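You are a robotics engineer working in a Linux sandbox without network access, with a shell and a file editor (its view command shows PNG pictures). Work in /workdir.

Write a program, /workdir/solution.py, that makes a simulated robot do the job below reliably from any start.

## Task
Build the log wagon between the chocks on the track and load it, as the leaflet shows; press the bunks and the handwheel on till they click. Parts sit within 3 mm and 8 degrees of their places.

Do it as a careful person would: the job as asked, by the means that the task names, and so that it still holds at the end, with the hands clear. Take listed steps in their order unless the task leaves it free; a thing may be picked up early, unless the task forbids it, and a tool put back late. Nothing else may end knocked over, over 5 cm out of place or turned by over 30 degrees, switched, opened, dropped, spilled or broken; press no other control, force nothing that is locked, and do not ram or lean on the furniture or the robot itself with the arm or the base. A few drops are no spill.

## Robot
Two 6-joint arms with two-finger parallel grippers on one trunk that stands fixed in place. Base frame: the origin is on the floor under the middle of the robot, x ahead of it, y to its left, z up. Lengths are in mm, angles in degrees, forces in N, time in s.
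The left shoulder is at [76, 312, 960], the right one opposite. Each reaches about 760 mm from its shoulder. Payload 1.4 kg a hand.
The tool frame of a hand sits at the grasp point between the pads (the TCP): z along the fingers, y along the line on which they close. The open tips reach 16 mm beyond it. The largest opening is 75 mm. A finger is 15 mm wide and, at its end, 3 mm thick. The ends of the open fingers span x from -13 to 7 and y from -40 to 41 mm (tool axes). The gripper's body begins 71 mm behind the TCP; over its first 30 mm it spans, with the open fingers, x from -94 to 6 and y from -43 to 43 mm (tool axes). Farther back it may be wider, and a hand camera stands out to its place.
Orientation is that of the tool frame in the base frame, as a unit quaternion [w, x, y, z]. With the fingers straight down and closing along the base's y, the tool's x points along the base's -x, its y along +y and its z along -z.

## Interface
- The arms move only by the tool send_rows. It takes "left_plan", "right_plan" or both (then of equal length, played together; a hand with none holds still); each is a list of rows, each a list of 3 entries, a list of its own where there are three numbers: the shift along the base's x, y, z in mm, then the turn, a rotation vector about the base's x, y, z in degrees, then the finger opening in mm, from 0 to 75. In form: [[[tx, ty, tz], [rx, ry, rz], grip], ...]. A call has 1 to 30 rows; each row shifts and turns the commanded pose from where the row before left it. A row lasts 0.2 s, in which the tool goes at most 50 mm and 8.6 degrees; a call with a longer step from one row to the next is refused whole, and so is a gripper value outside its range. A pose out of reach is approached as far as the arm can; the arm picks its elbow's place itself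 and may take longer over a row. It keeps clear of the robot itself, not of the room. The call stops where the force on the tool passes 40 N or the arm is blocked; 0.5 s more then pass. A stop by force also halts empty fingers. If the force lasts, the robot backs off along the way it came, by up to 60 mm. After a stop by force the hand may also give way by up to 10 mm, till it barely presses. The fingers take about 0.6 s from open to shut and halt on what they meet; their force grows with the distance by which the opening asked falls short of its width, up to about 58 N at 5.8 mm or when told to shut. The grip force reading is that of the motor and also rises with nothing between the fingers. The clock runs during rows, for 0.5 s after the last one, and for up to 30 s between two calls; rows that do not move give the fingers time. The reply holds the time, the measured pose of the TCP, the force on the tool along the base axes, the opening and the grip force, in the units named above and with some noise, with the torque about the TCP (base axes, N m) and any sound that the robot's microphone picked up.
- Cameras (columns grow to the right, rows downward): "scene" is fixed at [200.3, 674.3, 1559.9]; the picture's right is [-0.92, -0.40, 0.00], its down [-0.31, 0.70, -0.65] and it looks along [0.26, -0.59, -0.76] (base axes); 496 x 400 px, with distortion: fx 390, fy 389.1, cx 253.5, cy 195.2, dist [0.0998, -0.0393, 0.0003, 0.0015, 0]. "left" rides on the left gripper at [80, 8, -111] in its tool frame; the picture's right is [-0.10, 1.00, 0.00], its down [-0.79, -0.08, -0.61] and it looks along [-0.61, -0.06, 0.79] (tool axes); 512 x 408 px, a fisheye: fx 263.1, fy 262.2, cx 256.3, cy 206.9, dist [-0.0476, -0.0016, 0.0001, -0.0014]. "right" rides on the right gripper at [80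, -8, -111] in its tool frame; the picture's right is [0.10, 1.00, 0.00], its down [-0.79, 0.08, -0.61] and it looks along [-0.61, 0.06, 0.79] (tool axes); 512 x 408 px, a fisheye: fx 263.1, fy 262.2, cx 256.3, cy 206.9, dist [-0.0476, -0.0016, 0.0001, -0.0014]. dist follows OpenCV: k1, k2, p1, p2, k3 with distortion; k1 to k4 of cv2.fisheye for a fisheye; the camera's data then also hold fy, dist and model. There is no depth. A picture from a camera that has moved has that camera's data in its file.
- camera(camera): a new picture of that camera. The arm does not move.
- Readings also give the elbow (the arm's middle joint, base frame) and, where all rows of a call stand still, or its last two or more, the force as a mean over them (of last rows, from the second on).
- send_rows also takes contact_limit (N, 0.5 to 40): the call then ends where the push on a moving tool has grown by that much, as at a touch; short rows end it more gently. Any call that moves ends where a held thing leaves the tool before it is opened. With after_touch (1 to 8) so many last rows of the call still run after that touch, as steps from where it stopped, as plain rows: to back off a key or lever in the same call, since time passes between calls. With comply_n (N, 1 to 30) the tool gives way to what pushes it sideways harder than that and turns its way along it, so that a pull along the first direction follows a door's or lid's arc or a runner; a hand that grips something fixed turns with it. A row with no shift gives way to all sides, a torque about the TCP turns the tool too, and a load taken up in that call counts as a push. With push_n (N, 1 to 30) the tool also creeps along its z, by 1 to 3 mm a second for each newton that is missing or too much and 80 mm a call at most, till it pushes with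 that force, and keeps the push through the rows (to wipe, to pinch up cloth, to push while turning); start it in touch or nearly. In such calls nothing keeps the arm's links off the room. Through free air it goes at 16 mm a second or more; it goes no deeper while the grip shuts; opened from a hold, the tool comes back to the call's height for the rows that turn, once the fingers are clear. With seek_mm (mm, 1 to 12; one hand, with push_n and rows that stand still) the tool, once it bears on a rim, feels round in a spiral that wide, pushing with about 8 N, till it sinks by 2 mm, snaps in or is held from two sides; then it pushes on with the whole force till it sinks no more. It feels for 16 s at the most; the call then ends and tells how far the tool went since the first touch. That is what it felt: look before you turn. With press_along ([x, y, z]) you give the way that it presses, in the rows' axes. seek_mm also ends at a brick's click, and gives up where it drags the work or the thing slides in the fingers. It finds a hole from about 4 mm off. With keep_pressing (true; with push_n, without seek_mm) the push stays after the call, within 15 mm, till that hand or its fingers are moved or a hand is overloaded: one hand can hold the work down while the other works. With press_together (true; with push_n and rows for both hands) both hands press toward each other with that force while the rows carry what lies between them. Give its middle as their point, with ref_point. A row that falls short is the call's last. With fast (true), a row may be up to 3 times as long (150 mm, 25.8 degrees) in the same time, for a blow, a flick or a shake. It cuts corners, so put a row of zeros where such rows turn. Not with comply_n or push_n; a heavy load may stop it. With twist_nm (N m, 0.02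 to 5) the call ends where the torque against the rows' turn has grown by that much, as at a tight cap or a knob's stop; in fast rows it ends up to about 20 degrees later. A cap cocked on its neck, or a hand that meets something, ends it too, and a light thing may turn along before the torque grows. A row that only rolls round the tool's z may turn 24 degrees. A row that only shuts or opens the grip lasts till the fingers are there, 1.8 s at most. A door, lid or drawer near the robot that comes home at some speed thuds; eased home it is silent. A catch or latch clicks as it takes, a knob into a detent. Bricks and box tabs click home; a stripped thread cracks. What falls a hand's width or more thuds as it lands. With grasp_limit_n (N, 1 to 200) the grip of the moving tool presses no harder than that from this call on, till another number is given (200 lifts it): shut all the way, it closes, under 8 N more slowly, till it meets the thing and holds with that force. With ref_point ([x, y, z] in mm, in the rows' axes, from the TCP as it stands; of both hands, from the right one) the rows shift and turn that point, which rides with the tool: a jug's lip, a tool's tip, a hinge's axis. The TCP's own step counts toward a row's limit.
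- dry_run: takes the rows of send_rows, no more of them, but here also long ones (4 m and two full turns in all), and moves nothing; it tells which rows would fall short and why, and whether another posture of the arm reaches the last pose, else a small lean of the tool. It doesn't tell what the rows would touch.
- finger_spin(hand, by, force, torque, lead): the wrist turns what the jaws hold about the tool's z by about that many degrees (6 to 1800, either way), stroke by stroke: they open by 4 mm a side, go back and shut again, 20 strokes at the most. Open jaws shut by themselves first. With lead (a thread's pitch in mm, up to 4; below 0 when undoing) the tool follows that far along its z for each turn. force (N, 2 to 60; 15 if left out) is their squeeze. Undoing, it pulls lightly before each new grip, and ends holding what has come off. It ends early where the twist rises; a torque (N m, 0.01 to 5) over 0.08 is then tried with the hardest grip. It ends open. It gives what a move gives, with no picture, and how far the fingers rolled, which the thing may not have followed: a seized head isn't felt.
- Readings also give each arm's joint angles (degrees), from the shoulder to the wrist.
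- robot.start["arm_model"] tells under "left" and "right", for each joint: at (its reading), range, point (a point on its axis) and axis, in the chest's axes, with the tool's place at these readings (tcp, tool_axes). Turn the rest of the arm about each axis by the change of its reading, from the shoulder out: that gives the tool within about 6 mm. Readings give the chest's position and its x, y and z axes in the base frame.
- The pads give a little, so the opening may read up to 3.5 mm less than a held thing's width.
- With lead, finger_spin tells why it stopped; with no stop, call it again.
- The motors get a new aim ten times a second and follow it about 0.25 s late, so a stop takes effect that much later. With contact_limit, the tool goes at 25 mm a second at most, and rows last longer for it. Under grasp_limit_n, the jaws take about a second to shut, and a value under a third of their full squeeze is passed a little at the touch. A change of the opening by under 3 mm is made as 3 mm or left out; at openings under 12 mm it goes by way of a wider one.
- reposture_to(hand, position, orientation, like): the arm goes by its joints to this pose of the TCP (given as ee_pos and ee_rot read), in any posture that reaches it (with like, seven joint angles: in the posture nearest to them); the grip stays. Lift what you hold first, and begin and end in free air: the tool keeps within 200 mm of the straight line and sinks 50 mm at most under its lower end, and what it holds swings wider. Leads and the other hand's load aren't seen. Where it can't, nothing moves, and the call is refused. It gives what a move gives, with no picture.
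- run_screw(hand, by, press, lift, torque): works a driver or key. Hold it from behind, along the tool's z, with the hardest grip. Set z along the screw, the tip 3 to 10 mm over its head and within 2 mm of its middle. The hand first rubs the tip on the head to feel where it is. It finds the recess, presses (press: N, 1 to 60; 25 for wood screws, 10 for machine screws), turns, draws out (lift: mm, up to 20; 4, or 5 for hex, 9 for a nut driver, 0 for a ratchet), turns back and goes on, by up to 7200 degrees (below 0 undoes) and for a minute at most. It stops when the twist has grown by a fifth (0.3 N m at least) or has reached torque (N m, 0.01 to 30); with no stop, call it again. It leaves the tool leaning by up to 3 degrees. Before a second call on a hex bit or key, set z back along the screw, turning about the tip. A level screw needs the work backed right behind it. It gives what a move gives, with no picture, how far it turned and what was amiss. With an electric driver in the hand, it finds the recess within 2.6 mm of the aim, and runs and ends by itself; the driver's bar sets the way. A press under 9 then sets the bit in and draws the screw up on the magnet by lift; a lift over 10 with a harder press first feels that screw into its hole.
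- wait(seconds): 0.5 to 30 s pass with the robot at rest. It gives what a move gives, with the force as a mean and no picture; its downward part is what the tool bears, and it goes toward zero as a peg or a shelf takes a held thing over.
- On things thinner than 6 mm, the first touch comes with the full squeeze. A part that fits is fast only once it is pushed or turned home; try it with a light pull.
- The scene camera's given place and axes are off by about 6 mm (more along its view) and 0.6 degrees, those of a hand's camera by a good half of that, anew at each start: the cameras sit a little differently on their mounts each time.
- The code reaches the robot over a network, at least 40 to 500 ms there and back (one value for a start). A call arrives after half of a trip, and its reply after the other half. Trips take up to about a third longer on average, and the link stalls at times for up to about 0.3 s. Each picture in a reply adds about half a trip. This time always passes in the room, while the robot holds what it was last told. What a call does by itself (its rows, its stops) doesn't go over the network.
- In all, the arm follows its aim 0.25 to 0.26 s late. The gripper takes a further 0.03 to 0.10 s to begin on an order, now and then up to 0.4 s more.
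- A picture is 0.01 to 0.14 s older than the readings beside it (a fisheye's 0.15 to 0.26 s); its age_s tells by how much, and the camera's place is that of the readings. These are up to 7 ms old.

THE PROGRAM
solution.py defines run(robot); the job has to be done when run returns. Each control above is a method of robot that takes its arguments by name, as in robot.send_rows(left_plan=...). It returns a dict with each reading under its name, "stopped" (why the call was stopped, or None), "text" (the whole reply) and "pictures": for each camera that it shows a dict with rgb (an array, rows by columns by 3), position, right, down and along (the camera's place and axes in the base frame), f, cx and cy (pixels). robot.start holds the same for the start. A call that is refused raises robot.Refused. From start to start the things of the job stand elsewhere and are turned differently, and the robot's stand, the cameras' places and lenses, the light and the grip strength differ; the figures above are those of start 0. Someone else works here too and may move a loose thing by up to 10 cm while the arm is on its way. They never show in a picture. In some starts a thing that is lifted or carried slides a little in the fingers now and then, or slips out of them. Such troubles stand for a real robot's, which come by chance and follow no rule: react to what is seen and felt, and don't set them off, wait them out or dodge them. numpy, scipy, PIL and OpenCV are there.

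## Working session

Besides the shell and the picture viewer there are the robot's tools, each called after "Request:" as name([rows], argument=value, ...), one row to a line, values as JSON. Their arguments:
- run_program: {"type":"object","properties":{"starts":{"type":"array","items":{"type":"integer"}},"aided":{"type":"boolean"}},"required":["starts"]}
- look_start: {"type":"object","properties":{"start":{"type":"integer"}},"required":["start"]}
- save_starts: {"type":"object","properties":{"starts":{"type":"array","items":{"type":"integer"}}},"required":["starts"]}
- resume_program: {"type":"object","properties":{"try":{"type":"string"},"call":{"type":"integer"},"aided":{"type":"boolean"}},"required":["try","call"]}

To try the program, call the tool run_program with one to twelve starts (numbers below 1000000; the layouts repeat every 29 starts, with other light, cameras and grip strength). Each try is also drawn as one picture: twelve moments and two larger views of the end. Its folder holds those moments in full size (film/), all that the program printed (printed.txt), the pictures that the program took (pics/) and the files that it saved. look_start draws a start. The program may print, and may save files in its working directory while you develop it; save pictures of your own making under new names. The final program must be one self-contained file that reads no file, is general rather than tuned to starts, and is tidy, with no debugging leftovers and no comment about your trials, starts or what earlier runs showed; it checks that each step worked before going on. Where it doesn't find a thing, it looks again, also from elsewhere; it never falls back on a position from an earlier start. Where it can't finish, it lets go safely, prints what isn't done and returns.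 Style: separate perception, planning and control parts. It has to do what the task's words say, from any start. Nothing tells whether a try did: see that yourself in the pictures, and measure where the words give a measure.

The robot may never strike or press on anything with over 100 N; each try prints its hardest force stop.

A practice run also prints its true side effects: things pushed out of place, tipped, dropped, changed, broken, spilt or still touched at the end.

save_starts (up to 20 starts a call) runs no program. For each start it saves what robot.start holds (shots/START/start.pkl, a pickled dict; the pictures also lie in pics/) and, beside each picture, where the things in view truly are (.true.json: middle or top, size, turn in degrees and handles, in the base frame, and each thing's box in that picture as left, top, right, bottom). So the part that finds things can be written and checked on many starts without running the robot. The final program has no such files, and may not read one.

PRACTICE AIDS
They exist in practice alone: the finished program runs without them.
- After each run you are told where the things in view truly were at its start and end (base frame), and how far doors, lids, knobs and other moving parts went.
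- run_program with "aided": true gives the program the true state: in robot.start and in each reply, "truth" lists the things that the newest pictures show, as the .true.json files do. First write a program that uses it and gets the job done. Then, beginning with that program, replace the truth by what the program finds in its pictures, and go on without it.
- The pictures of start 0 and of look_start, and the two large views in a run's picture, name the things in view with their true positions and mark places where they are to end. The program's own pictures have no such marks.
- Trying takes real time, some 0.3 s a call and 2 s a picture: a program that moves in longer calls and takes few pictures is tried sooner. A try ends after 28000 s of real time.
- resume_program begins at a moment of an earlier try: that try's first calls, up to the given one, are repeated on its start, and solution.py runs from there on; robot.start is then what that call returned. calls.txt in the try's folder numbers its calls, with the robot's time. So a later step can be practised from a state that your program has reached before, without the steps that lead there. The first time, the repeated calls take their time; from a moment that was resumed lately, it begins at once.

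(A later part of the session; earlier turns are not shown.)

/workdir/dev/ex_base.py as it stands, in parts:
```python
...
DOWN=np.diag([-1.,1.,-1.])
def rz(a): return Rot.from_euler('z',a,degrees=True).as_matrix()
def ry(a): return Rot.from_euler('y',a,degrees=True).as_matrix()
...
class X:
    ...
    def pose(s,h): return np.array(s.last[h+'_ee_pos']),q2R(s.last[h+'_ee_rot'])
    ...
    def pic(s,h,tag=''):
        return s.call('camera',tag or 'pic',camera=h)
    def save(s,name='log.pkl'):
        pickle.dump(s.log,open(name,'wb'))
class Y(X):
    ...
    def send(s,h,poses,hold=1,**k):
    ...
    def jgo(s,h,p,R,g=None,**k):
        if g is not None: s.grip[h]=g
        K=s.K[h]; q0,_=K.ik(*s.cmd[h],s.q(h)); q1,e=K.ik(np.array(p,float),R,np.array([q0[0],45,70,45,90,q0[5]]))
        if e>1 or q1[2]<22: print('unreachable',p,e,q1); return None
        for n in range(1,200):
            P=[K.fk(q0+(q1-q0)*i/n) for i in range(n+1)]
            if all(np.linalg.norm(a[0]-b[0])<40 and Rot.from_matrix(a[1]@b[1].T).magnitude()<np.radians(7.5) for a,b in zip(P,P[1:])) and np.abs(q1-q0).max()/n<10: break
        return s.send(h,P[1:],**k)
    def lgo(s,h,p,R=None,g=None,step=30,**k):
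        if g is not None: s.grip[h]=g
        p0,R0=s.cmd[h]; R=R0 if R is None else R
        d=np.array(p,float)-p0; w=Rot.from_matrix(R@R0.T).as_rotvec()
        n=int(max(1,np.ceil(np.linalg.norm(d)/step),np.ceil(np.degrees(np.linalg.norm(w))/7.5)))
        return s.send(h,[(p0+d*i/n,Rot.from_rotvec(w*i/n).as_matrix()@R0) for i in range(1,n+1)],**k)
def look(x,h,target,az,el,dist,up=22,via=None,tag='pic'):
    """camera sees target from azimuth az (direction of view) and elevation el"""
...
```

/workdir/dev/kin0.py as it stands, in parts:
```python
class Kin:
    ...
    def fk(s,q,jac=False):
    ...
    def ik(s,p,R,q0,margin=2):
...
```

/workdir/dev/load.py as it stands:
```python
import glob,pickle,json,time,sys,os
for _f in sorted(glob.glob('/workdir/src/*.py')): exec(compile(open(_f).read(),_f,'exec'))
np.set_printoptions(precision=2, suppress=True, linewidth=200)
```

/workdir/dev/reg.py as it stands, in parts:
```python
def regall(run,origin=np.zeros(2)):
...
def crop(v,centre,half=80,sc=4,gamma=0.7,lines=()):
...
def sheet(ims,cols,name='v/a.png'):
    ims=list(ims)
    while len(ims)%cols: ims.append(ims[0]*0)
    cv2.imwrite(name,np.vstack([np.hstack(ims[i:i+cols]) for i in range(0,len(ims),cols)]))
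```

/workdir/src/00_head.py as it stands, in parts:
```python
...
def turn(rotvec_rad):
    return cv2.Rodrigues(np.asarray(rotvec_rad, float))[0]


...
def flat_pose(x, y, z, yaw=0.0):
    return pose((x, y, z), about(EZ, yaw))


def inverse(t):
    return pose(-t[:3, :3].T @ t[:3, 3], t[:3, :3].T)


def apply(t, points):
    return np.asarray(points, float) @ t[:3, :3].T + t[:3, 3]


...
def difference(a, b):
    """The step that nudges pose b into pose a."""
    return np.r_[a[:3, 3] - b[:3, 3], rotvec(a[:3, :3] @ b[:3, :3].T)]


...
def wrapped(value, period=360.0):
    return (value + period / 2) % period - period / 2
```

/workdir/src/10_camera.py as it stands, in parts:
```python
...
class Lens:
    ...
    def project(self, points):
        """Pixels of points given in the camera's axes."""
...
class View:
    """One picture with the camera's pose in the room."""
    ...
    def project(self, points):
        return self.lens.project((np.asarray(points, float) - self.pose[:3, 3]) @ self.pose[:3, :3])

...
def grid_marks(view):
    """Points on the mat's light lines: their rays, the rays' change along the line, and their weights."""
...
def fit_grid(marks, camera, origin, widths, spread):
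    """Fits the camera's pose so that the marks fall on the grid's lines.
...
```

View /workdir/v/a.png

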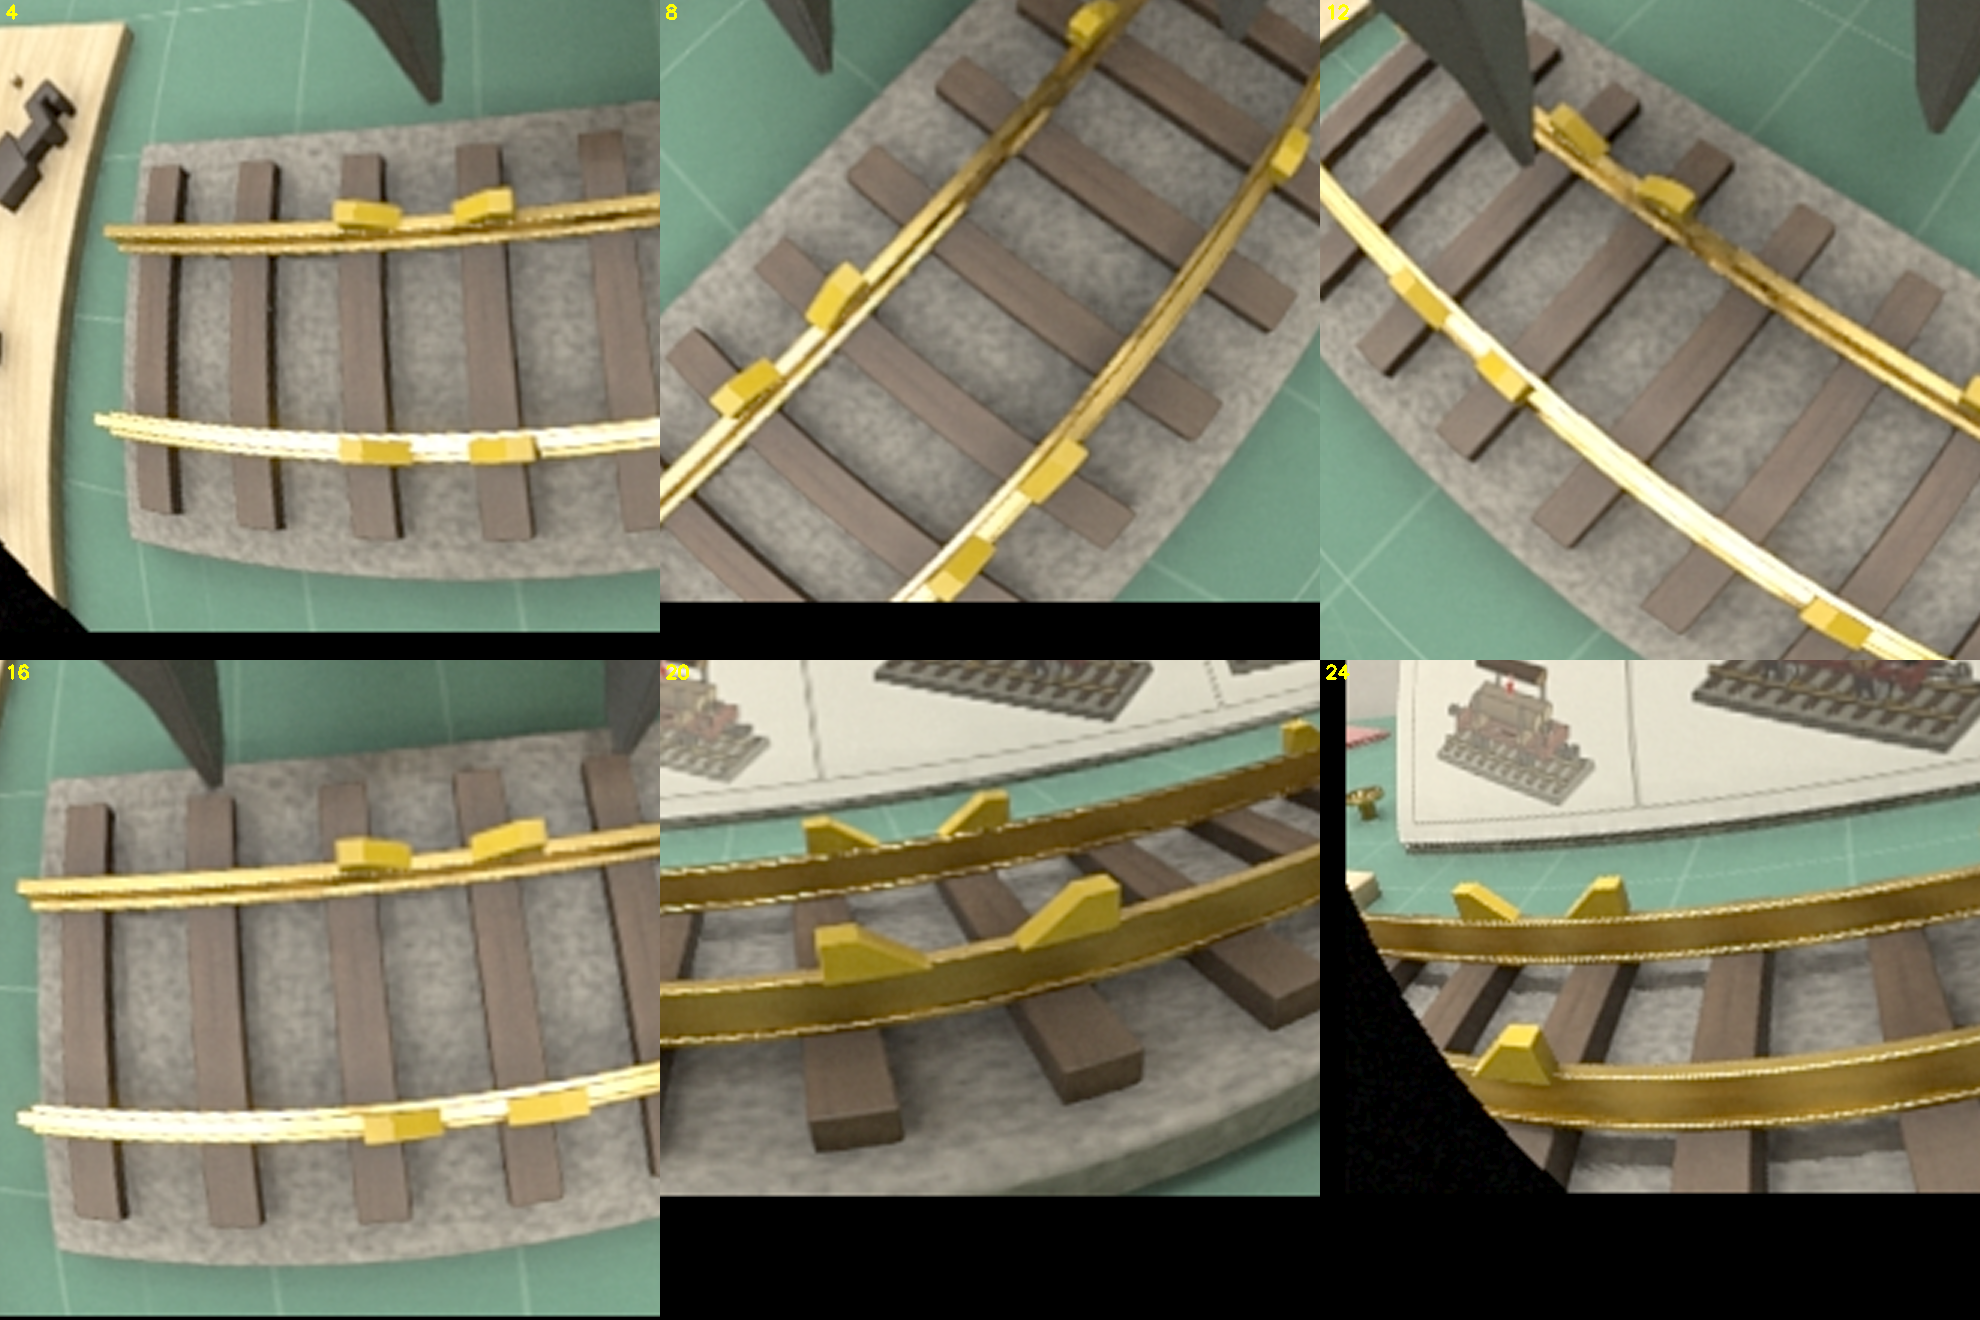

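```bash
cd /workdir; cat > dev/fitarm.py <<'EOF'
exec(open('dev/load.py').read()); exec(open('dev/reg.py').read())
from scipy.spatial.transform import Rotation as Rot
from scipy.optimize import least_squares
exec(open('dev/kin0.py').read())
def q2R(q): return Rot.from_quat([q[1],q[2],q[3],q[0]]).as_matrix()
def grav(K,q):
    p,R,J,P=K.fk(q,True); Z=J[3:].T
    coms=[None,(P[1]+P[2])/2,(P[2]+P[3])/2,(P[3]+P[4])/2,P[5],p-R@[45,0,90]]; ms=[0,1.47,0.98,0.47,0.40,0.7]
    return np.array([sum(Z[j]@np.cross(coms[k]-P[j],[0,0,-9.81*ms[k]]) for k in range(max(j,1),6)) for j in range(6)])/1000
def data(runs,h):
    D=[]
    for run in runs:
        L,V=regall(run,np.array([-10.,0])); K=Kin(L[0][1],h)
        qs=[(i,np.array(r[h+'_joint angles'])[Kin.IDX]) for i,(t,r) in enumerate(L) if 'left_ee_pos' in r]
        for v in V:
            if v.hand!=h or v.share<0.8 or np.sqrt(np.diag(np.linalg.inv(v.info)))[:3].max()>1.2: continue
            r=v.reading; T=pose(r[h+'_ee_pos'],q2R(r[h+'_ee_rot'])); q=np.array(r[h+'_joint angles'])[Kin.IDX]
            q,_=K.ik(T[:3,3],T[:3,:3],q,0)
            play=np.zeros(6); prev=qs[0][1]
            for i,qq in qs:
                if i>v.i: break
                play=np.clip(play+(qq-prev)/0.5,-1,1); prev=qq
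            D.append((v,K,q,inverse(T)@v.read,grav(K,q),play))
    return D
def resid(x,D,use):
    out=[]
    for v,K,q,M,g,play in D:
        qq=q+x[:6]+x[6:12]*g+x[12:18]*play+x[27:33]*np.tanh(g/0.2)*0+x[27:33]*np.radians(q)
        cam=pose(*K.fk(qq))@M@pose(x[18:21],turn(np.radians(x[21:24])))
        d=difference(v.pose,cam); d[:3]-=x[24:27]; d[:2]=wrapped(d[:2],50); d[3:]=np.degrees(d[3:]); out.append(d)
    return np.array(out)
if __name__=='__main__':
  for h in('left','right'):
    D=data(['005_start4','007_start4'],h); print(h,len(D)); print(np.array([d[3][:3,3] for d in D]).std(0), D[0][3])
    for name,sd in [('off',[3]*6+[1e-4]*12+[3]*3+[.4]*3+[10,10,1e-3]+[1e-4]*6),('off+grav',[3]*6+[1]*6+[1e-4]*6+[3]*3+[.4]*3+[10,10,1e-3]+[1e-4]*6),('+play',[3]*6+[1]*6+[.5]*6+[3]*3+[.4]*3+[10,10,1e-3]+[1e-4]*6),('+gain',[3]*6+[1]*6+[.5]*6+[3]*3+[.4]*3+[10,10,1e-3]+[1]*6)]:
        sd=np.array(sd)
        f=lambda x:np.r_[(resid(x*sd,D,0)/[.7,.7,.7,.15,.15,.15]).ravel(),x]
        x0=np.zeros(33); x0[25]=0.5
        x=least_squares(f,x0,loss='soft_l1').x*sd; r=resid(x,D,0)
        print(name,'rms',r.std(0)); print('  off',x[:6],'grav',x[6:12],'play',x[12:18],'\n  eye',x[18:24],'org',x[24:27],'gain',x[27:])
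    for d,rr in zip(D,r): print(d[0].i,d[2].round(),rr,d[5].round(1))
EOF
python3 dev/fitarm.py
```

```text
left 23
[0.74 0.53 0.32] [[  -0.1    -0.79   -0.61   79.89]
 [   0.99   -0.08   -0.06    9.29]
 [   0.     -0.61    0.79 -111.1 ]
 [   0.      0.      0.      1.  ]]
off rms [1.19 1.2  1.2  0.38 0.29 0.17]
  off [-0.15  0.22  0.61  3.31 -0.66 -1.21] grav [-0.  0.  0.  0.  0.  0.] play [-0. -0.  0. -0. -0. -0.] 
  eye [ 2.46 -4.57 -0.44 -0.32 -0.13 -0.19] org [14.94  4.77 -0.  ] gain [-0.  0. -0. -0. -0. -0.]
off+grav rms [1.06 1.03 1.09 0.39 0.18 0.15]
  off [-0.2  -0.46 -0.24  3.54 -0.4  -1.23] grav [-0.    0.03  0.19  0.41  1.99  0.  ] play [-0. -0.  0. -0. -0. -0.] 
  eye [ 2.33 -5.76  1.34 -0.63 -0.25 -0.27] org [15.9   4.12 -0.  ] gain [ 0.  0. -0.  0. -0. -0.]
+play rms [1.1  1.05 0.97 0.39 0.17 0.13]
  off [-0.22 -0.42  0.09  3.51 -0.42 -1.27] grav [0.   0.04 0.1  0.43 0.67 0.  ] play [ 0.   -0.05  0.08  0.08 -0.23 -0.03] 
  eye [ 2.27 -5.75  1.05 -0.53 -0.31 -0.32] org [15.54  3.99 -0.  ] gain [ 0.  0. -0.  0. -0. -0.]
+gain rms [1.01 1.01 0.79 0.39 0.18 0.12]
  off [-0.25  0.55  0.77  3.32 -0.28 -1.27] grav [-0.   -0.14  0.1   0.55  0.68  0.  ] play [ 0.   -0.14  0.08  0.06 -0.2  -0.03] 
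  eye [ 2.21 -5.73  0.8  -0.58 -0.31 -0.31] org [16.29  3.84 -0.  ] gain [ 0.09  1.13 -0.25  0.03 -0.08 -0.05]
0 [17. 15. 92. 73. 90. 17.] [-0.11 -0.48  0.04  0.3  -0.08 -0.03] [0. 0. 0. 0. 0. 0.]
5 [10. 36. 85.  8. 94.  3.] [-0.73  1.18 -0.48  0.   -0.24 -0.17] [ 0.8 -1.   1.  -1.  -0.8 -0.8]
7 [ 11.  36. 105. -11.  94.   3.] [ 1.63  0.39  0.22  0.19  0.   -0.03] [ 1.  -1.   1.  -1.  -0.4 -0.6]
13 [23. 41. 95. -6. 99.  7.] [ 1.07  2.1  -1.12  0.52 -0.18 -0.07] [ 1. -1.  1. -1.  1.  1.]
0 [17. 15. 92. 73. 90. 17.] [-0.11 -0.48  0.04  0.3  -0.08 -0.03] [0. 0. 0. 0. 0. 0.]
4 [24. 65. 45. 71. 89. 23.] [-1.25  0.77 -0.54  0.41 -0.05 -0.04] [ 0.6  1.   1.  -0.2 -0.4  1. ]
8 [ 31.  66.  43.  71.  90. -13.] [-0.84  0.79 -1.34  0.59  0.13 -0.13] [ 0.6  1.  -1.  -0.2 -0.2 -1. ]
12 [18. 52. 69. 58. 90. 62.] [-0.36  0.53 -0.48  0.31 -0.06 -0.1 ] [-1.   1.   1.  -1.  -0.2  1. ]
16 [18. 66. 47. 71. 89. 18.] [-0.84  0.99 -0.32  0.21 -0.26  0.08] [-0.6  1.  -0.2  1.  -1.  -1. ]
28 [ 19.  27. 111.  15.  62. -44.] [-0.07  0.47 -0.67  0.33  0.18 -0.29] [-1.  1. -1.  1. -1. -1.]
32 [-11.  53.  60.  76.  92. -12.] [ 0.68 -0.41 -0.15 -0.28 -0.13  0.11] [-1.  1. -1.  1.  1.  1.]
36 [  3.  22. 112.  46. 100. -87.] [-0.1  -1.54  0.29  0.27 -0.08 -0.03] [ 1.   1.   0.2 -1.   1.  -1. ]
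40 [-32.  38.  87.  60.  81.  57.] [ 0.44  1.63  0.96 -1.17 -0.5   0.2 ] [-0.8  1.  -1.   0.8 -1.   1. ]
44 [  1.  37.  91.  52.  95. -89.] [ 0.29 -1.56  0.72 -0.    0.09 -0.09] [ 0.8  1.   1.  -1.   1.  -1. ]
48 [ -2.   8. 135.  37.  95. -92.] [-0.36 -0.24 -0.32 -0.04 -0.04  0.13] [-0.6  1.   1.  -1.   1.  -1. ]
52 [-29.  -7. 156. -13.  69. -21.] [ 0.41 -2.02 -1.91 -0.78 -0.3  -0.02] [ 0.  1.  1. -1. -1.  1.]
56 [ -8.  37.  90.  28. 118.  45.] [ 0.47 -0.42  0.11 -0.26  0.06  0.05] [ 1.  1. -1.  1.  1.  1.]
60 [-0. 60. 57. 73. 90.  0.] [-0.04 -0.58  0.32 -0.11 -0.14  0.18] [ 1.  1. -1.  1. -1. -1.]
64 [  1.  42.  89.  28. 109.  42.] [ 0.66 -0.24  1.26 -0.15  0.17  0.05] [ 0.8  1.   1.  -1.   1.   1. ]
68 [ 3. 44. 85. 28. 91.  3.] [ 0.44 -0.01  0.15 -0.06  0.28  0.13] [ 1.  1. -1.  0. -1. -1.]
72 [ -2.  29. 109.  25. 113.  54.] [ 0.26 -1.22  1.43 -0.1  -0.09 -0.09] [-1.  1.  1. -1.  1.  1.]
76 [ -2.  71.  40.  35. 113.  31.] [-3.79  0.71  0.96 -0.06 -0.28  0.17] [ 0.4  1.  -1.   1.   1.  -1. ]
80 [  2.   6. 135.  26. 125.  68.] [-0.21 -0.21 -0.22  0.11  0.07 -0.04] [ 0.4  1.   1.  -1.   1.   1. ]
right 14
[0.25 0.35 0.31] [[   0.1    -0.79   -0.61   80.97]
 [   1.      0.08    0.06   -8.15]
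 [   0.     -0.61    0.79 -110.51]
 [   0.      0.      0.      1.  ]]
off rms [0.76 1.24 0.96 0.21 0.33 0.25]
  off [ 0.03  0.57 -0.13  2.3  -0.   -0.56] grav [-0.  0.  0.  0.  0. -0.] play [-0. -0.  0. -0. -0. -0.] 
  eye [ 0.68 -0.84 -5.05 -0.19  0.03 -0.04] org [ 8.2   2.02 -0.  ] gain [ 0.  0. -0. -0. -0. -0.]
off+grav rms [0.61 1.24 0.89 0.18 0.1  0.17]
  off [ 0.04  0.06 -0.57  2.58 -0.17 -0.54] grav [-0.    0.02  0.1   0.46  1.64  0.01] play [-0. -0. -0. -0. -0. -0.] 
  eye [ 1.06 -2.21 -3.45 -0.48 -0.06 -0.12] org [9.34 1.93 0.  ] gain [ 0. -0.  0. -0. -0.  0.]
+play rms [0.7  1.23 0.59 0.15 0.1  0.15]
  off [ 0.08  0.37 -0.29  2.45 -0.07 -0.51] grav [-0.   -0.    0.05  0.51  1.01  0.01] play [-0.07 -0.13 -0.1   0.01 -0.13 -0.05] 
  eye [ 0.95 -1.87 -3.78 -0.44 -0.02 -0.07] org [9.15 1.98 0.  ] gain [ 0.  0. -0.  0. -0.  0.]
+gain rms [0.53 1.08 0.5  0.16 0.11 0.16]
  off [-0.04  0.47 -0.15  2.34  0.73 -0.45] grav [-0.   -0.06  0.08  0.53  0.18  0.01] play [-0.14 -0.15 -0.09 -0.   -0.12 -0.19] 
  eye [ 0.83 -1.97 -3.71 -0.46 -0.01 -0.06] org [9.99 2.31 0.  ] gain [ 0.41  0.53 -0.02  0.06 -0.5   0.25]
0 [44. 16. 84. 79. 90. 43.] [-0.61  0.4  -0.62 -0.05  0.03 -0.03] [0. 0. 0. 0. 0. 0.]
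18 [ 29.  52.  55.  21. 100.   8.] [ 1.16  1.84  0.58 -0.14  0.3   0.29] [ 1.  1. -1.  1.  1.  1.]
20 [ 32.  49.  80.   1. 102.  10.] [ 0.23 -1.97 -0.62  0.03 -0.11  0.03] [ 1. -1.  1. -1.  1.  1.]
24 [20. 41. 76. 12. 97.  5.] [ 0.07 -0.33  0.66 -0.18  0.05  0.33] [ 1.  -1.   1.  -1.  -0.4 -0.8]
26 [22. 40. 97. -8. 99.  6.] [-0.33 -1.38  0.18  0.11 -0.12  0.11] [ 1. -1.  1. -1.  1.  1.]
0 [44. 16. 84. 79. 90. 43.] [-0.61  0.4  -0.62 -0.05  0.03 -0.03] [0. 0. 0. 0. 0. 0.]
85 [ 24.  33. 106.  41.  89.  23.] [ 0.6   0.35  0.45 -0.02  0.17  0.01] [ 0.6  1.  -1.  -1.   0.2  1. ]
97 [ 26.   7. 143.   1.  57. -45.] [-0.69 -1.26  0.67 -0.03 -0.02  0.06] [ 1.  1.  1. -1. -1. -1.]
101 [ 31.   8. 142.  -8.  96.   9.] [ 0.11 -0.92 -0.17  0.05 -0.07  0.04] [ 0.   1.   0.2 -1.   1.   1. ]
105 [ 53.  28. 112.  28.  78. -45.] [ 0.41  0.95 -0.16 -0.38  0.04 -0.11] [ 0.8  1.  -1.   1.  -1.  -1. ]
109 [ 10.  25. 120.  35.  89.  10.] [ 0.1   0.84  0.   -0.15 -0.01 -0.15] [-1.  1.  1.  1.  1.  1.]
113 [ 30.  17. 132.  31.  90. -50.] [ 0.08 -0.43  0.08  0.04 -0.03 -0.32] [ 1.   1.   0.6 -1.   1.  -1. ]
121 [16. 65. 38. 82. 88. 15.] [-0.72  1.57 -0.63 -0.13 -0.14  0.01] [ 0.8  1.  -1.   1.   1.   1. ]
125 [  2.  24. 115.  19.  47. -59.] [ 0.29 -0.3   0.66  0.34 -0.07  0.  ] [-0.4  1.   1.  -1.  -1.  -1. ]
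```

```bash
cd /workdir; cat > dev/reg2.py <<'EOF'
__name__='x'
exec(open('dev/fitarm.py').read())
out={}
for h in('left','right'):
    D=data(['005_start4','007_start4'],h)
    sd=np.array([3]*6+[1]*6+[1e-4]*6+[3]*3+[.4]*3+[10,10,1e-3]+[1e-4]*6)
    f=lambda x:np.r_[(resid(x*sd,D,0)/[.7,.7,.7,.15,.15,.15]).ravel(),x]
    x0=np.zeros(33); x0[25]=0.5
    x=least_squares(f,x0,loss='soft_l1').x*sd
    L,V=regall('007_start4'); K=Kin(L[0][1],h)
    for v in V:
        if v.hand!=h: continue
        r=v.reading; T=pose(r[h+'_ee_pos'],q2R(r[h+'_ee_rot'])); q=np.array(r[h+'_joint angles'])[Kin.IDX]
        cam=pose(*K.fk(q+x[:6]+x[6:12]*grav(K,q)))@inverse(T)@v.read@pose(x[18:21],turn(np.radians(x[21:24])))
        cam[:2,3]+=x[24:26]+[10,0]
        m=grid_marks(v); c2=cam
        if m is not None:
            c2,info,sh=fit_grid(m,cam,np.zeros(2),[3,2,1.5,1,.7,.5,.5],[1,1,1,.005,.005,.005]); print(v.i,'%.2f'%sh,end='; ')
        v.pose=c2; out[v.i]=v
pickle.dump({i:(v.pose,v.tag) for i,v in out.items()},open('dev/poses007.pkl','wb'))
EOF
python3 dev/reg2.py
cat > dev/v7.py <<'EOF'
exec(open('dev/load.py').read()); exec(open('dev/reg.py').read())
L=pickle.load(open('runs/007_start4/log.pkl','rb')); PP=pickle.load(open('dev/poses007.pkl','rb')); V={}; lens={}
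for i,(P,tag) in PP.items():
    (c,p),=[(c,p) for c,p in L[i][1]['pictures'].items() if c!='scene'][:1]
    if c not in lens: lens[c]=Lens(p)
    v=View(p,lens[c]); v.pose=P; v.i=i; v.tag=tag; v.hand=c
    if i: V[i]=v
def ortho(v,T,z,xr,yr,s=4,gamma=0.7,step=10):
    xs=np.arange(xr[0],xr[1],1/s); ys=np.arange(yr[1],yr[0],-1/s)
    X,Y=np.meshgrid(xs,ys); uv=v.project(apply(T,np.stack([X,Y,X*0+z],-1))).astype(np.float32)
    im=cv2.remap(v.rgb[:,:,::-1],uv[...,0],uv[...,1],cv2.INTER_CUBIC); im=(255*(im/255.)**gamma).astype(np.uint8).copy()
    for x in range(int(np.ceil(xr[0]/step))*step,xr[1],step):
        for y in range(int(np.ceil(yr[0]/step))*step,yr[1],step):
            cv2.circle(im,(int((x-xr[0])*s),int((yr[1]-y)*s)),2 if x==0 or y==0 else 1,(255,255,0),-1)
    cv2.putText(im,'%d z=%g'%(v.i,z),(5,18),0,0.6,(0,255,255),2)
    return im
EOF
cat > /tmp/t.py <<'EOF'
exec(open('dev/v7.py').read())
T=flat_pose(401,402,750,-5)
sheet([crop(V[i],apply(T,c),80,4,0.6) for i,c in[(32,[-60,0,50]),(44,[85,0,50]),(48,[-85,0,50]),(52,[-100,0,30]),(56,[100,0,40]),(80,[-55,-30,25])]],3)
EOF
python3 /tmp/t.py
```

```text
0 0.97; 4 0.93; 8 0.94; 12 0.95; 16 0.92; 24 0.85; 28 0.92; 32 0.96; 36 0.96; 40 0.93; 44 0.95; 48 0.94; 52 0.97; 56 0.98; 60 0.98; 64 0.92; 68 0.96; 72 0.92; 76 0.91; 80 0.96; 0 0.94; 85 0.94; 89 0.78; 93 0.92; 97 0.86; 101 0.92; 105 0.83; 109 0.97; 113 0.93; 117 0.89; 121 0.95; 125 0.92; 
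```

View /workdir/v/a.png

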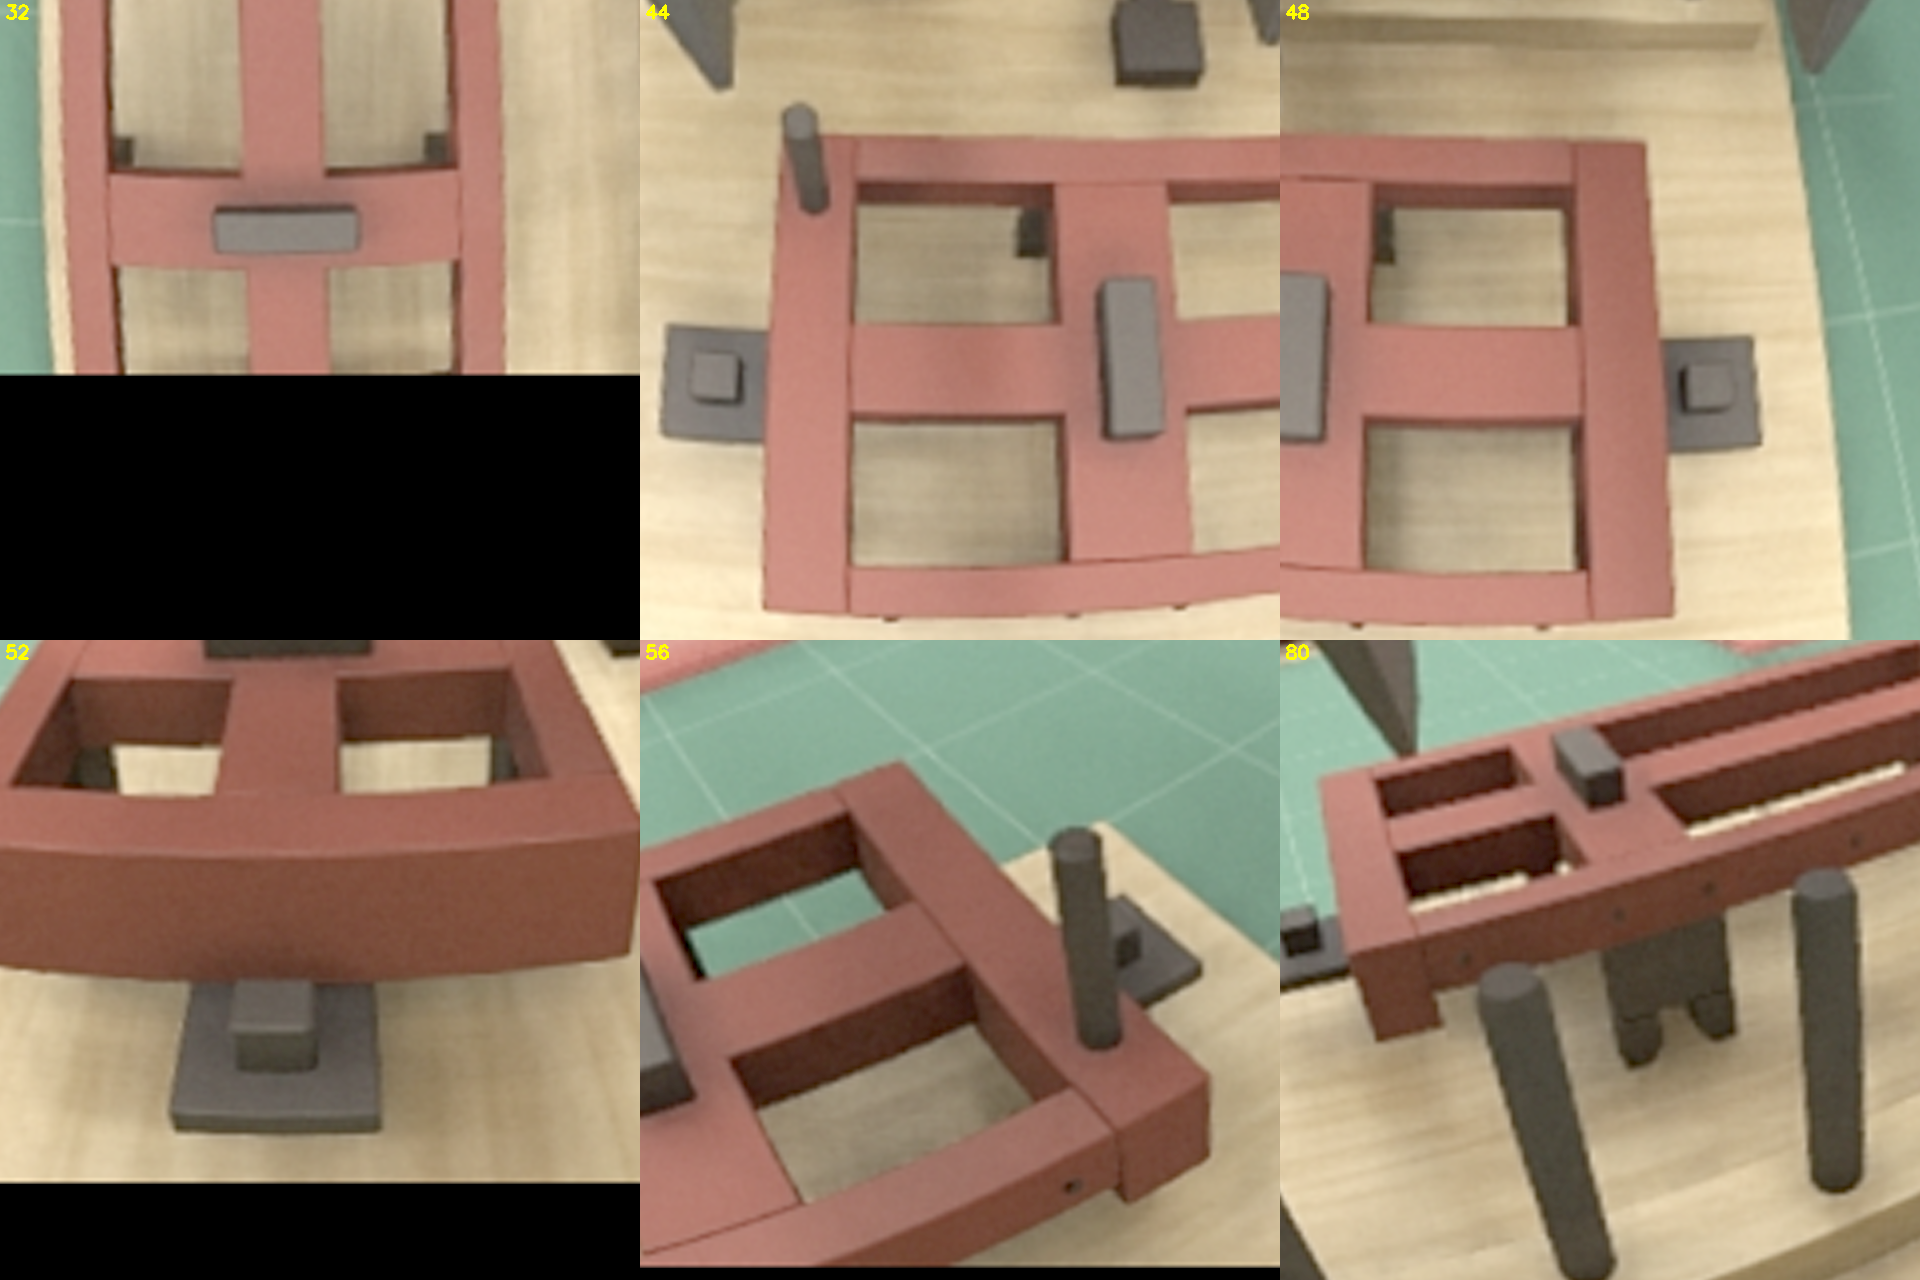

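```bash
cd /workdir; cat > /tmp/t.py <<'EOF'
exec(open('dev/v7.py').read())
c1=[426,312,756];c2=[490,286,756];w=[627,332,748];ws=[310,-160,768];ws2=[292,-56,764];b=[272,-230,757]
A=[crop(V[i],c,h,sc,0.55) for i,c,h,sc in[(60,c1,48,4),(64,c2,48,4),(68,c2,48,4),(72,c1,48,4),(76,w,32,6),(85,ws,96,2),(89,ws,96,2),(97,ws,96,2),(101,ws,96,2),(105,ws2,96,2),(109,b,96,2),(113,b,96,2),(117,b,96,2),(125,[450,-230,770],96,2),(80,[330,320,770],96,2)]]
sheet(A,5)
EOF
python3 /tmp/t.py
```

```text
(no output)
```

View /workdir/v/a.png

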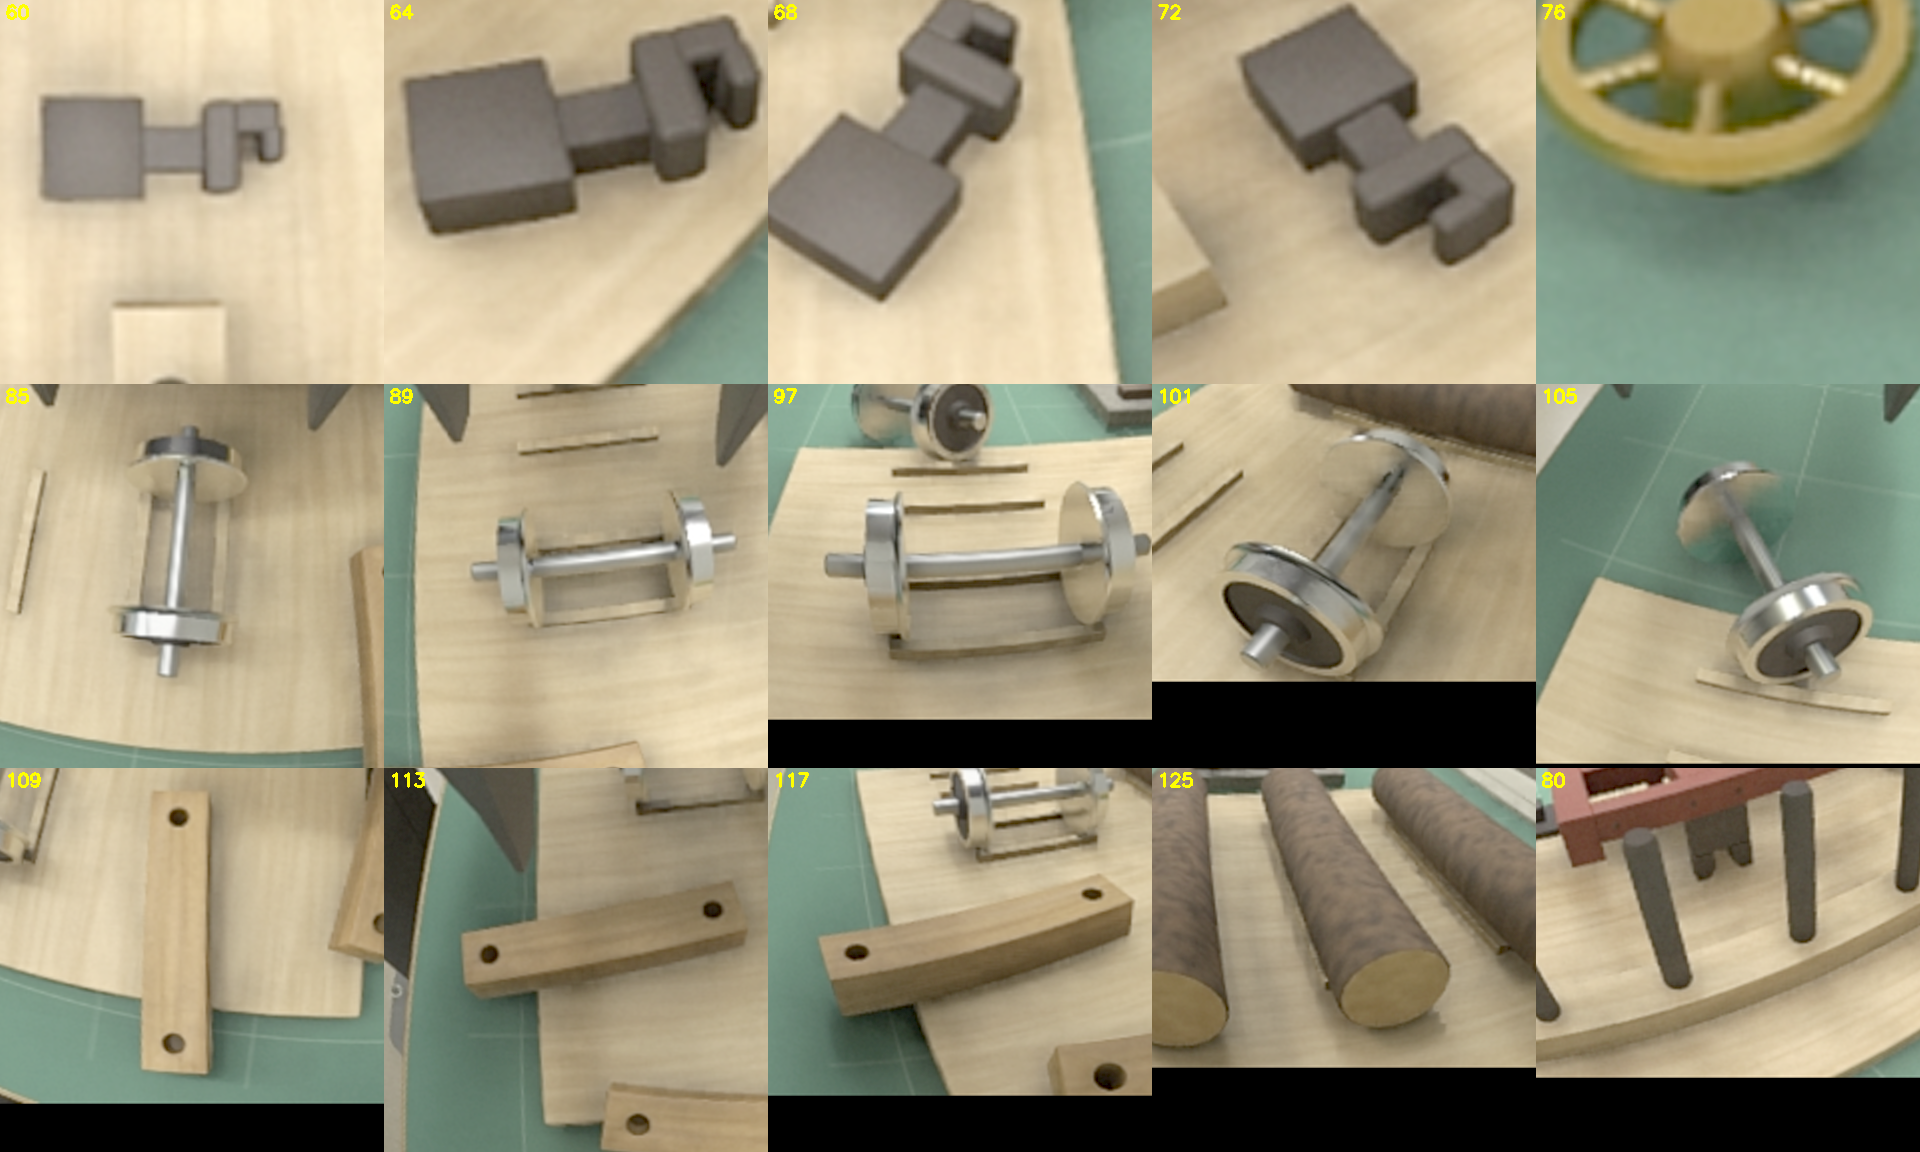

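```bash
cd /workdir; cat > dev/ex4.py <<'EOF'
def run(robot):
    x=Y(robot)
    try:
        x.jgo('left',[350,300,930],ry(-10)@DOWN)
        x.jgo('right',[420,-60,870],rz(0)@DOWN)
        look(x,'left',[440,-60,900],-75,12,220,up=33,tag='grip')
        x.jgo('left',[420,200,960],rz(-70)@ry(-65)@DOWN)
        for yaw,g in((0,75),(0,0),(45,75),(90,75),(90,0),(135,30),(-60,30)):
            x.jgo('right',[420,-60,870],rz(yaw)@DOWN,g=g,hold=4); x.pic('left','grip%d_%d'%(yaw,g))
        x.jgo('left',[400,120,860],ry(-15)@DOWN)  if False else None
        x.jgo('right',[380,-300,880],ry(-15)@DOWN,g=75)
        x.jgo('left',[380,100,850],ry(-5)@DOWN)
        for g in(75,60,45,30,20,10,5,0,10,30,75):
            x.lgo('left',x.cmd['left'][0],g=g,hold=4); r=x.pic('left','open%d'%g); print(x.last['left_opening'],x.last['left_finger_force'])
        h='left'; K=x.K[h]
        x.jgo(h,[520,100,860],rz(-10)@ry(-25)@DOWN,hold=3)
        q0,_=K.ik(*x.cmd[h],x.q(h))
        for amp,n in((0.15,12),(-0.15,24),(0.15,12),(0.5,6),(-0.5,6),(0,6)):
            for i in range(n):
                q0=q0+amp*np.array([1,1,-1,1.5,1.5,1.5]); r=x.send(h,[K.fk(q0)],hold=0); r['qc']=q0
    finally:
        x.save()
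EOF
cat dev/ex_base.py dev/kin0.py dev/ex4.py > solution.py
```

```text
(no output)
```

Request:
run_program(starts=[4])

```text
start 4: the program ran to its end; ended at 129 s after 111 calls; force stops 0; side effects: none; picture: runs/008_start4/film.png
truly, at the start (base frame, mm): wheelset middle [292.0, -56.0, 764.0], turned 33.0 degrees; wheelset middle [310.0, -160.0, 768.0], turned -88.0 degrees; wagon frame middle [401.0, 402.0, 785.0], turned -5.0 degrees; knuckle coupler middle [426.0, 312.0, 756.0], turned -95.0 degrees; knuckle coupler middle [490.0, 286.0, 756.0], turned -42.0 degrees; stake middle [272.0, 325.0, 783.0], turned -95.0 degrees; stake middle [309.0, 321.0, 783.0], turned -95.0 degrees; stake middle [346.0, 318.0, 783.0], turned -95.0 degrees; stake middle [383.0, 315.0, 783.0], turned -95.0 degrees; log middle [506.0, -169.0, 765.0], turned -88.0 degrees; log middle [450.0, -170.0, 765.0], turned -88.0 degrees; log middle [394.0, -172.0, 765.0], turned -88.0 degrees; log bunk middle [272.0, -230.0, 757.0], turned 98.0 degrees; log bunk middle [313.0, -292.0, 755.0], turned 78.0 degrees; brake handwheel middle [627.0, 332.0, 748.0], turned -155.0 degrees; chocked track middle [435.0, 100.0, 758.0], turned -90.0 degrees
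truly, at the end (base frame, mm): wheelset middle [292.0, -56.0, 764.0], turned 33.0 degrees; wheelset middle [310.0, -160.0, 768.0], turned -88.0 degrees; wagon frame middle [401.0, 402.0, 785.0], turned -5.0 degrees; knuckle coupler middle [426.0, 312.0, 756.0], turned -95.0 degrees; knuckle coupler middle [490.0, 286.0, 756.0], turned -42.0 degrees; stake middle [272.0, 325.0, 783.0], turned -95.0 degrees; stake middle [309.0, 321.0, 783.0], turned -95.0 degrees; stake middle [346.0, 318.0, 783.0], turned -95.0 degrees; stake middle [383.0, 315.0, 783.0], turned -95.0 degrees; log middle [506.0, -169.0, 765.0], turned -88.0 degrees; log middle [450.0, -170.0, 765.0], turned -88.0 degrees; log middle [394.0, -172.0, 765.0], turned -88.0 degrees; log bunk middle [272.0, -230.0, 757.0], turned 98.0 degrees; log bunk middle [313.0, -292.0, 755.0], turned 78.0 degrees; brake handwheel middle [627.0, 332.0, 748.0], turned -155.0 degrees; chocked track middle [435.0, 100.0, 758.0], turned -90.0 degrees
[]
93 left [519.95 100.02 860.13] err [ 0.45 -1.22  1.47] [-0.45 -0.14 -0.79] None [-3.8, 1.5, 0.7] [24.3 41.7 75.5 38.  95.3 12.4] []
94 left [517.7   98.03 857.91] err [ 2.5  -2.23  2.19] [-0.68 -0.5  -0.95] None [-3.2, 1.9, 0.3] [24.8 42.3 75.  38.3 96.  13. ] []
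95 left [515.43  96.08 855.74] err [ 1.47 -1.78  1.46] [-0.67 -0.37 -0.94] None [-4.0, 2.7, 0.4] [25.3 42.8 74.5 39.2 96.7 13.8] []
96 left [513.14  94.16 853.6 ] err [ 3.06 -2.46  2.4 ] [-0.69 -0.47 -0.93] None [-3.7, 1.3, 0.1] [25.8 43.5 73.5 40.2 97.5 14.5] []
97 left [510.84  92.27 851.5 ] err [ 2.86 -1.47  3.8 ] [-0.83 -0.43 -0.93] None [-0.6, 0.3, 0.8] [26.2 43.7 73.2 40.9 98.1 15.2] []
98 left [508.52  90.41 849.44] err [ 1.48 -1.31  2.96] [-0.62 -0.39 -0.97] None [-4.8, 2.7, -0.3] [26.7 43.9 73.3 41.4 99.  16. ] []
99 left [506.2   88.59 847.42] err [ 1.7  -2.09  2.78] [-0.65 -0.44 -1.06] None [-4.6, 3.0, -0.2] [27.3 44.6 72.5 42.2 99.8 16.7] []
100 left [508.52  90.41 849.44] err [-1.22  0.39 -1.14] [ 0.44  0.33 -0.17] None [3.8, -2.1, 0.9] [26.9 44.6 72.8 42.4 99.9 16.7] []
101 left [510.84  92.27 851.5 ] err [-2.14  2.63 -2.6 ] [0.49 0.76 0.52] None [5.0, -3.8, 0.1] [26.3 44.3 73.3 42.1 99.3 16.4] []
102 left [513.14  94.16 853.6 ] err [-2.14  1.94 -2.9 ] [0.48 0.61 0.61] None [4.0, -2.4, -1.2] [25.9 43.7 73.9 41.1 98.7 15.8] []
103 left [515.43  96.08 855.74] err [-2.73  2.02 -2.84] [0.48 0.72 0.71] None [3.8, -2.4, -0.6] [25.3 43.3 74.3 40.6 97.9 15.2] []
104 left [517.7   98.03 857.91] err [-2.4   1.17 -3.11] [0.72 0.93 0.75] None [3.7, -1.8, -0.1] [25.  43.1 74.3 40.3 97.4 14.5] []
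105 left [519.95 100.02 860.13] err [-2.85  1.98 -3.63] [0.61 0.72 0.6 ] None [5.4, -3.3, -0.3] [24.4 42.3 75.5 38.9 96.6 13.6] []
106 left [519.95 100.02 860.13] err [-1.75  1.28 -3.23] [0.35 0.4  0.56] None [4.2, -2.1, -0.7] [24.4 42.2 75.6 38.5 96.4 13.5] []
107 left [519.95 100.02 860.13] err [-1.75  1.38 -3.13] [0.35 0.4  0.56] None [4.6, -3.9, -0.4] [24.4 42.2 75.7 38.5 96.4 13.5] []
108 left [519.95 100.02 860.13] err [-1.75  1.38 -3.13] [0.35 0.4  0.56] None [4.2, -2.4, -1.4] [24.4 42.2 75.7 38.5 96.4 13.5] []
109 left [519.95 100.02 860.13] err [-1.75  1.38 -3.03] [0.35 0.4  0.56] None [4.4, -2.8, 0.0] [24.4 42.2 75.7 38.5 96.4 13.5] []
110 left [519.95 100.02 860.13] err [-1.75  1.38 -3.03] [0.35 0.4  0.56] None [5.0, -1.4, -0.2] [24.4 42.1 75.7 38.5 96.4 13.5] []
111 left [519.95 100.02 860.13] err [-1.75  1.48 -2.93] [0.35 0.4  0.56] None [2.9, -2.5, 0.5] [24.4 42.1 75.7 38.5 96.4 13.5] []
```

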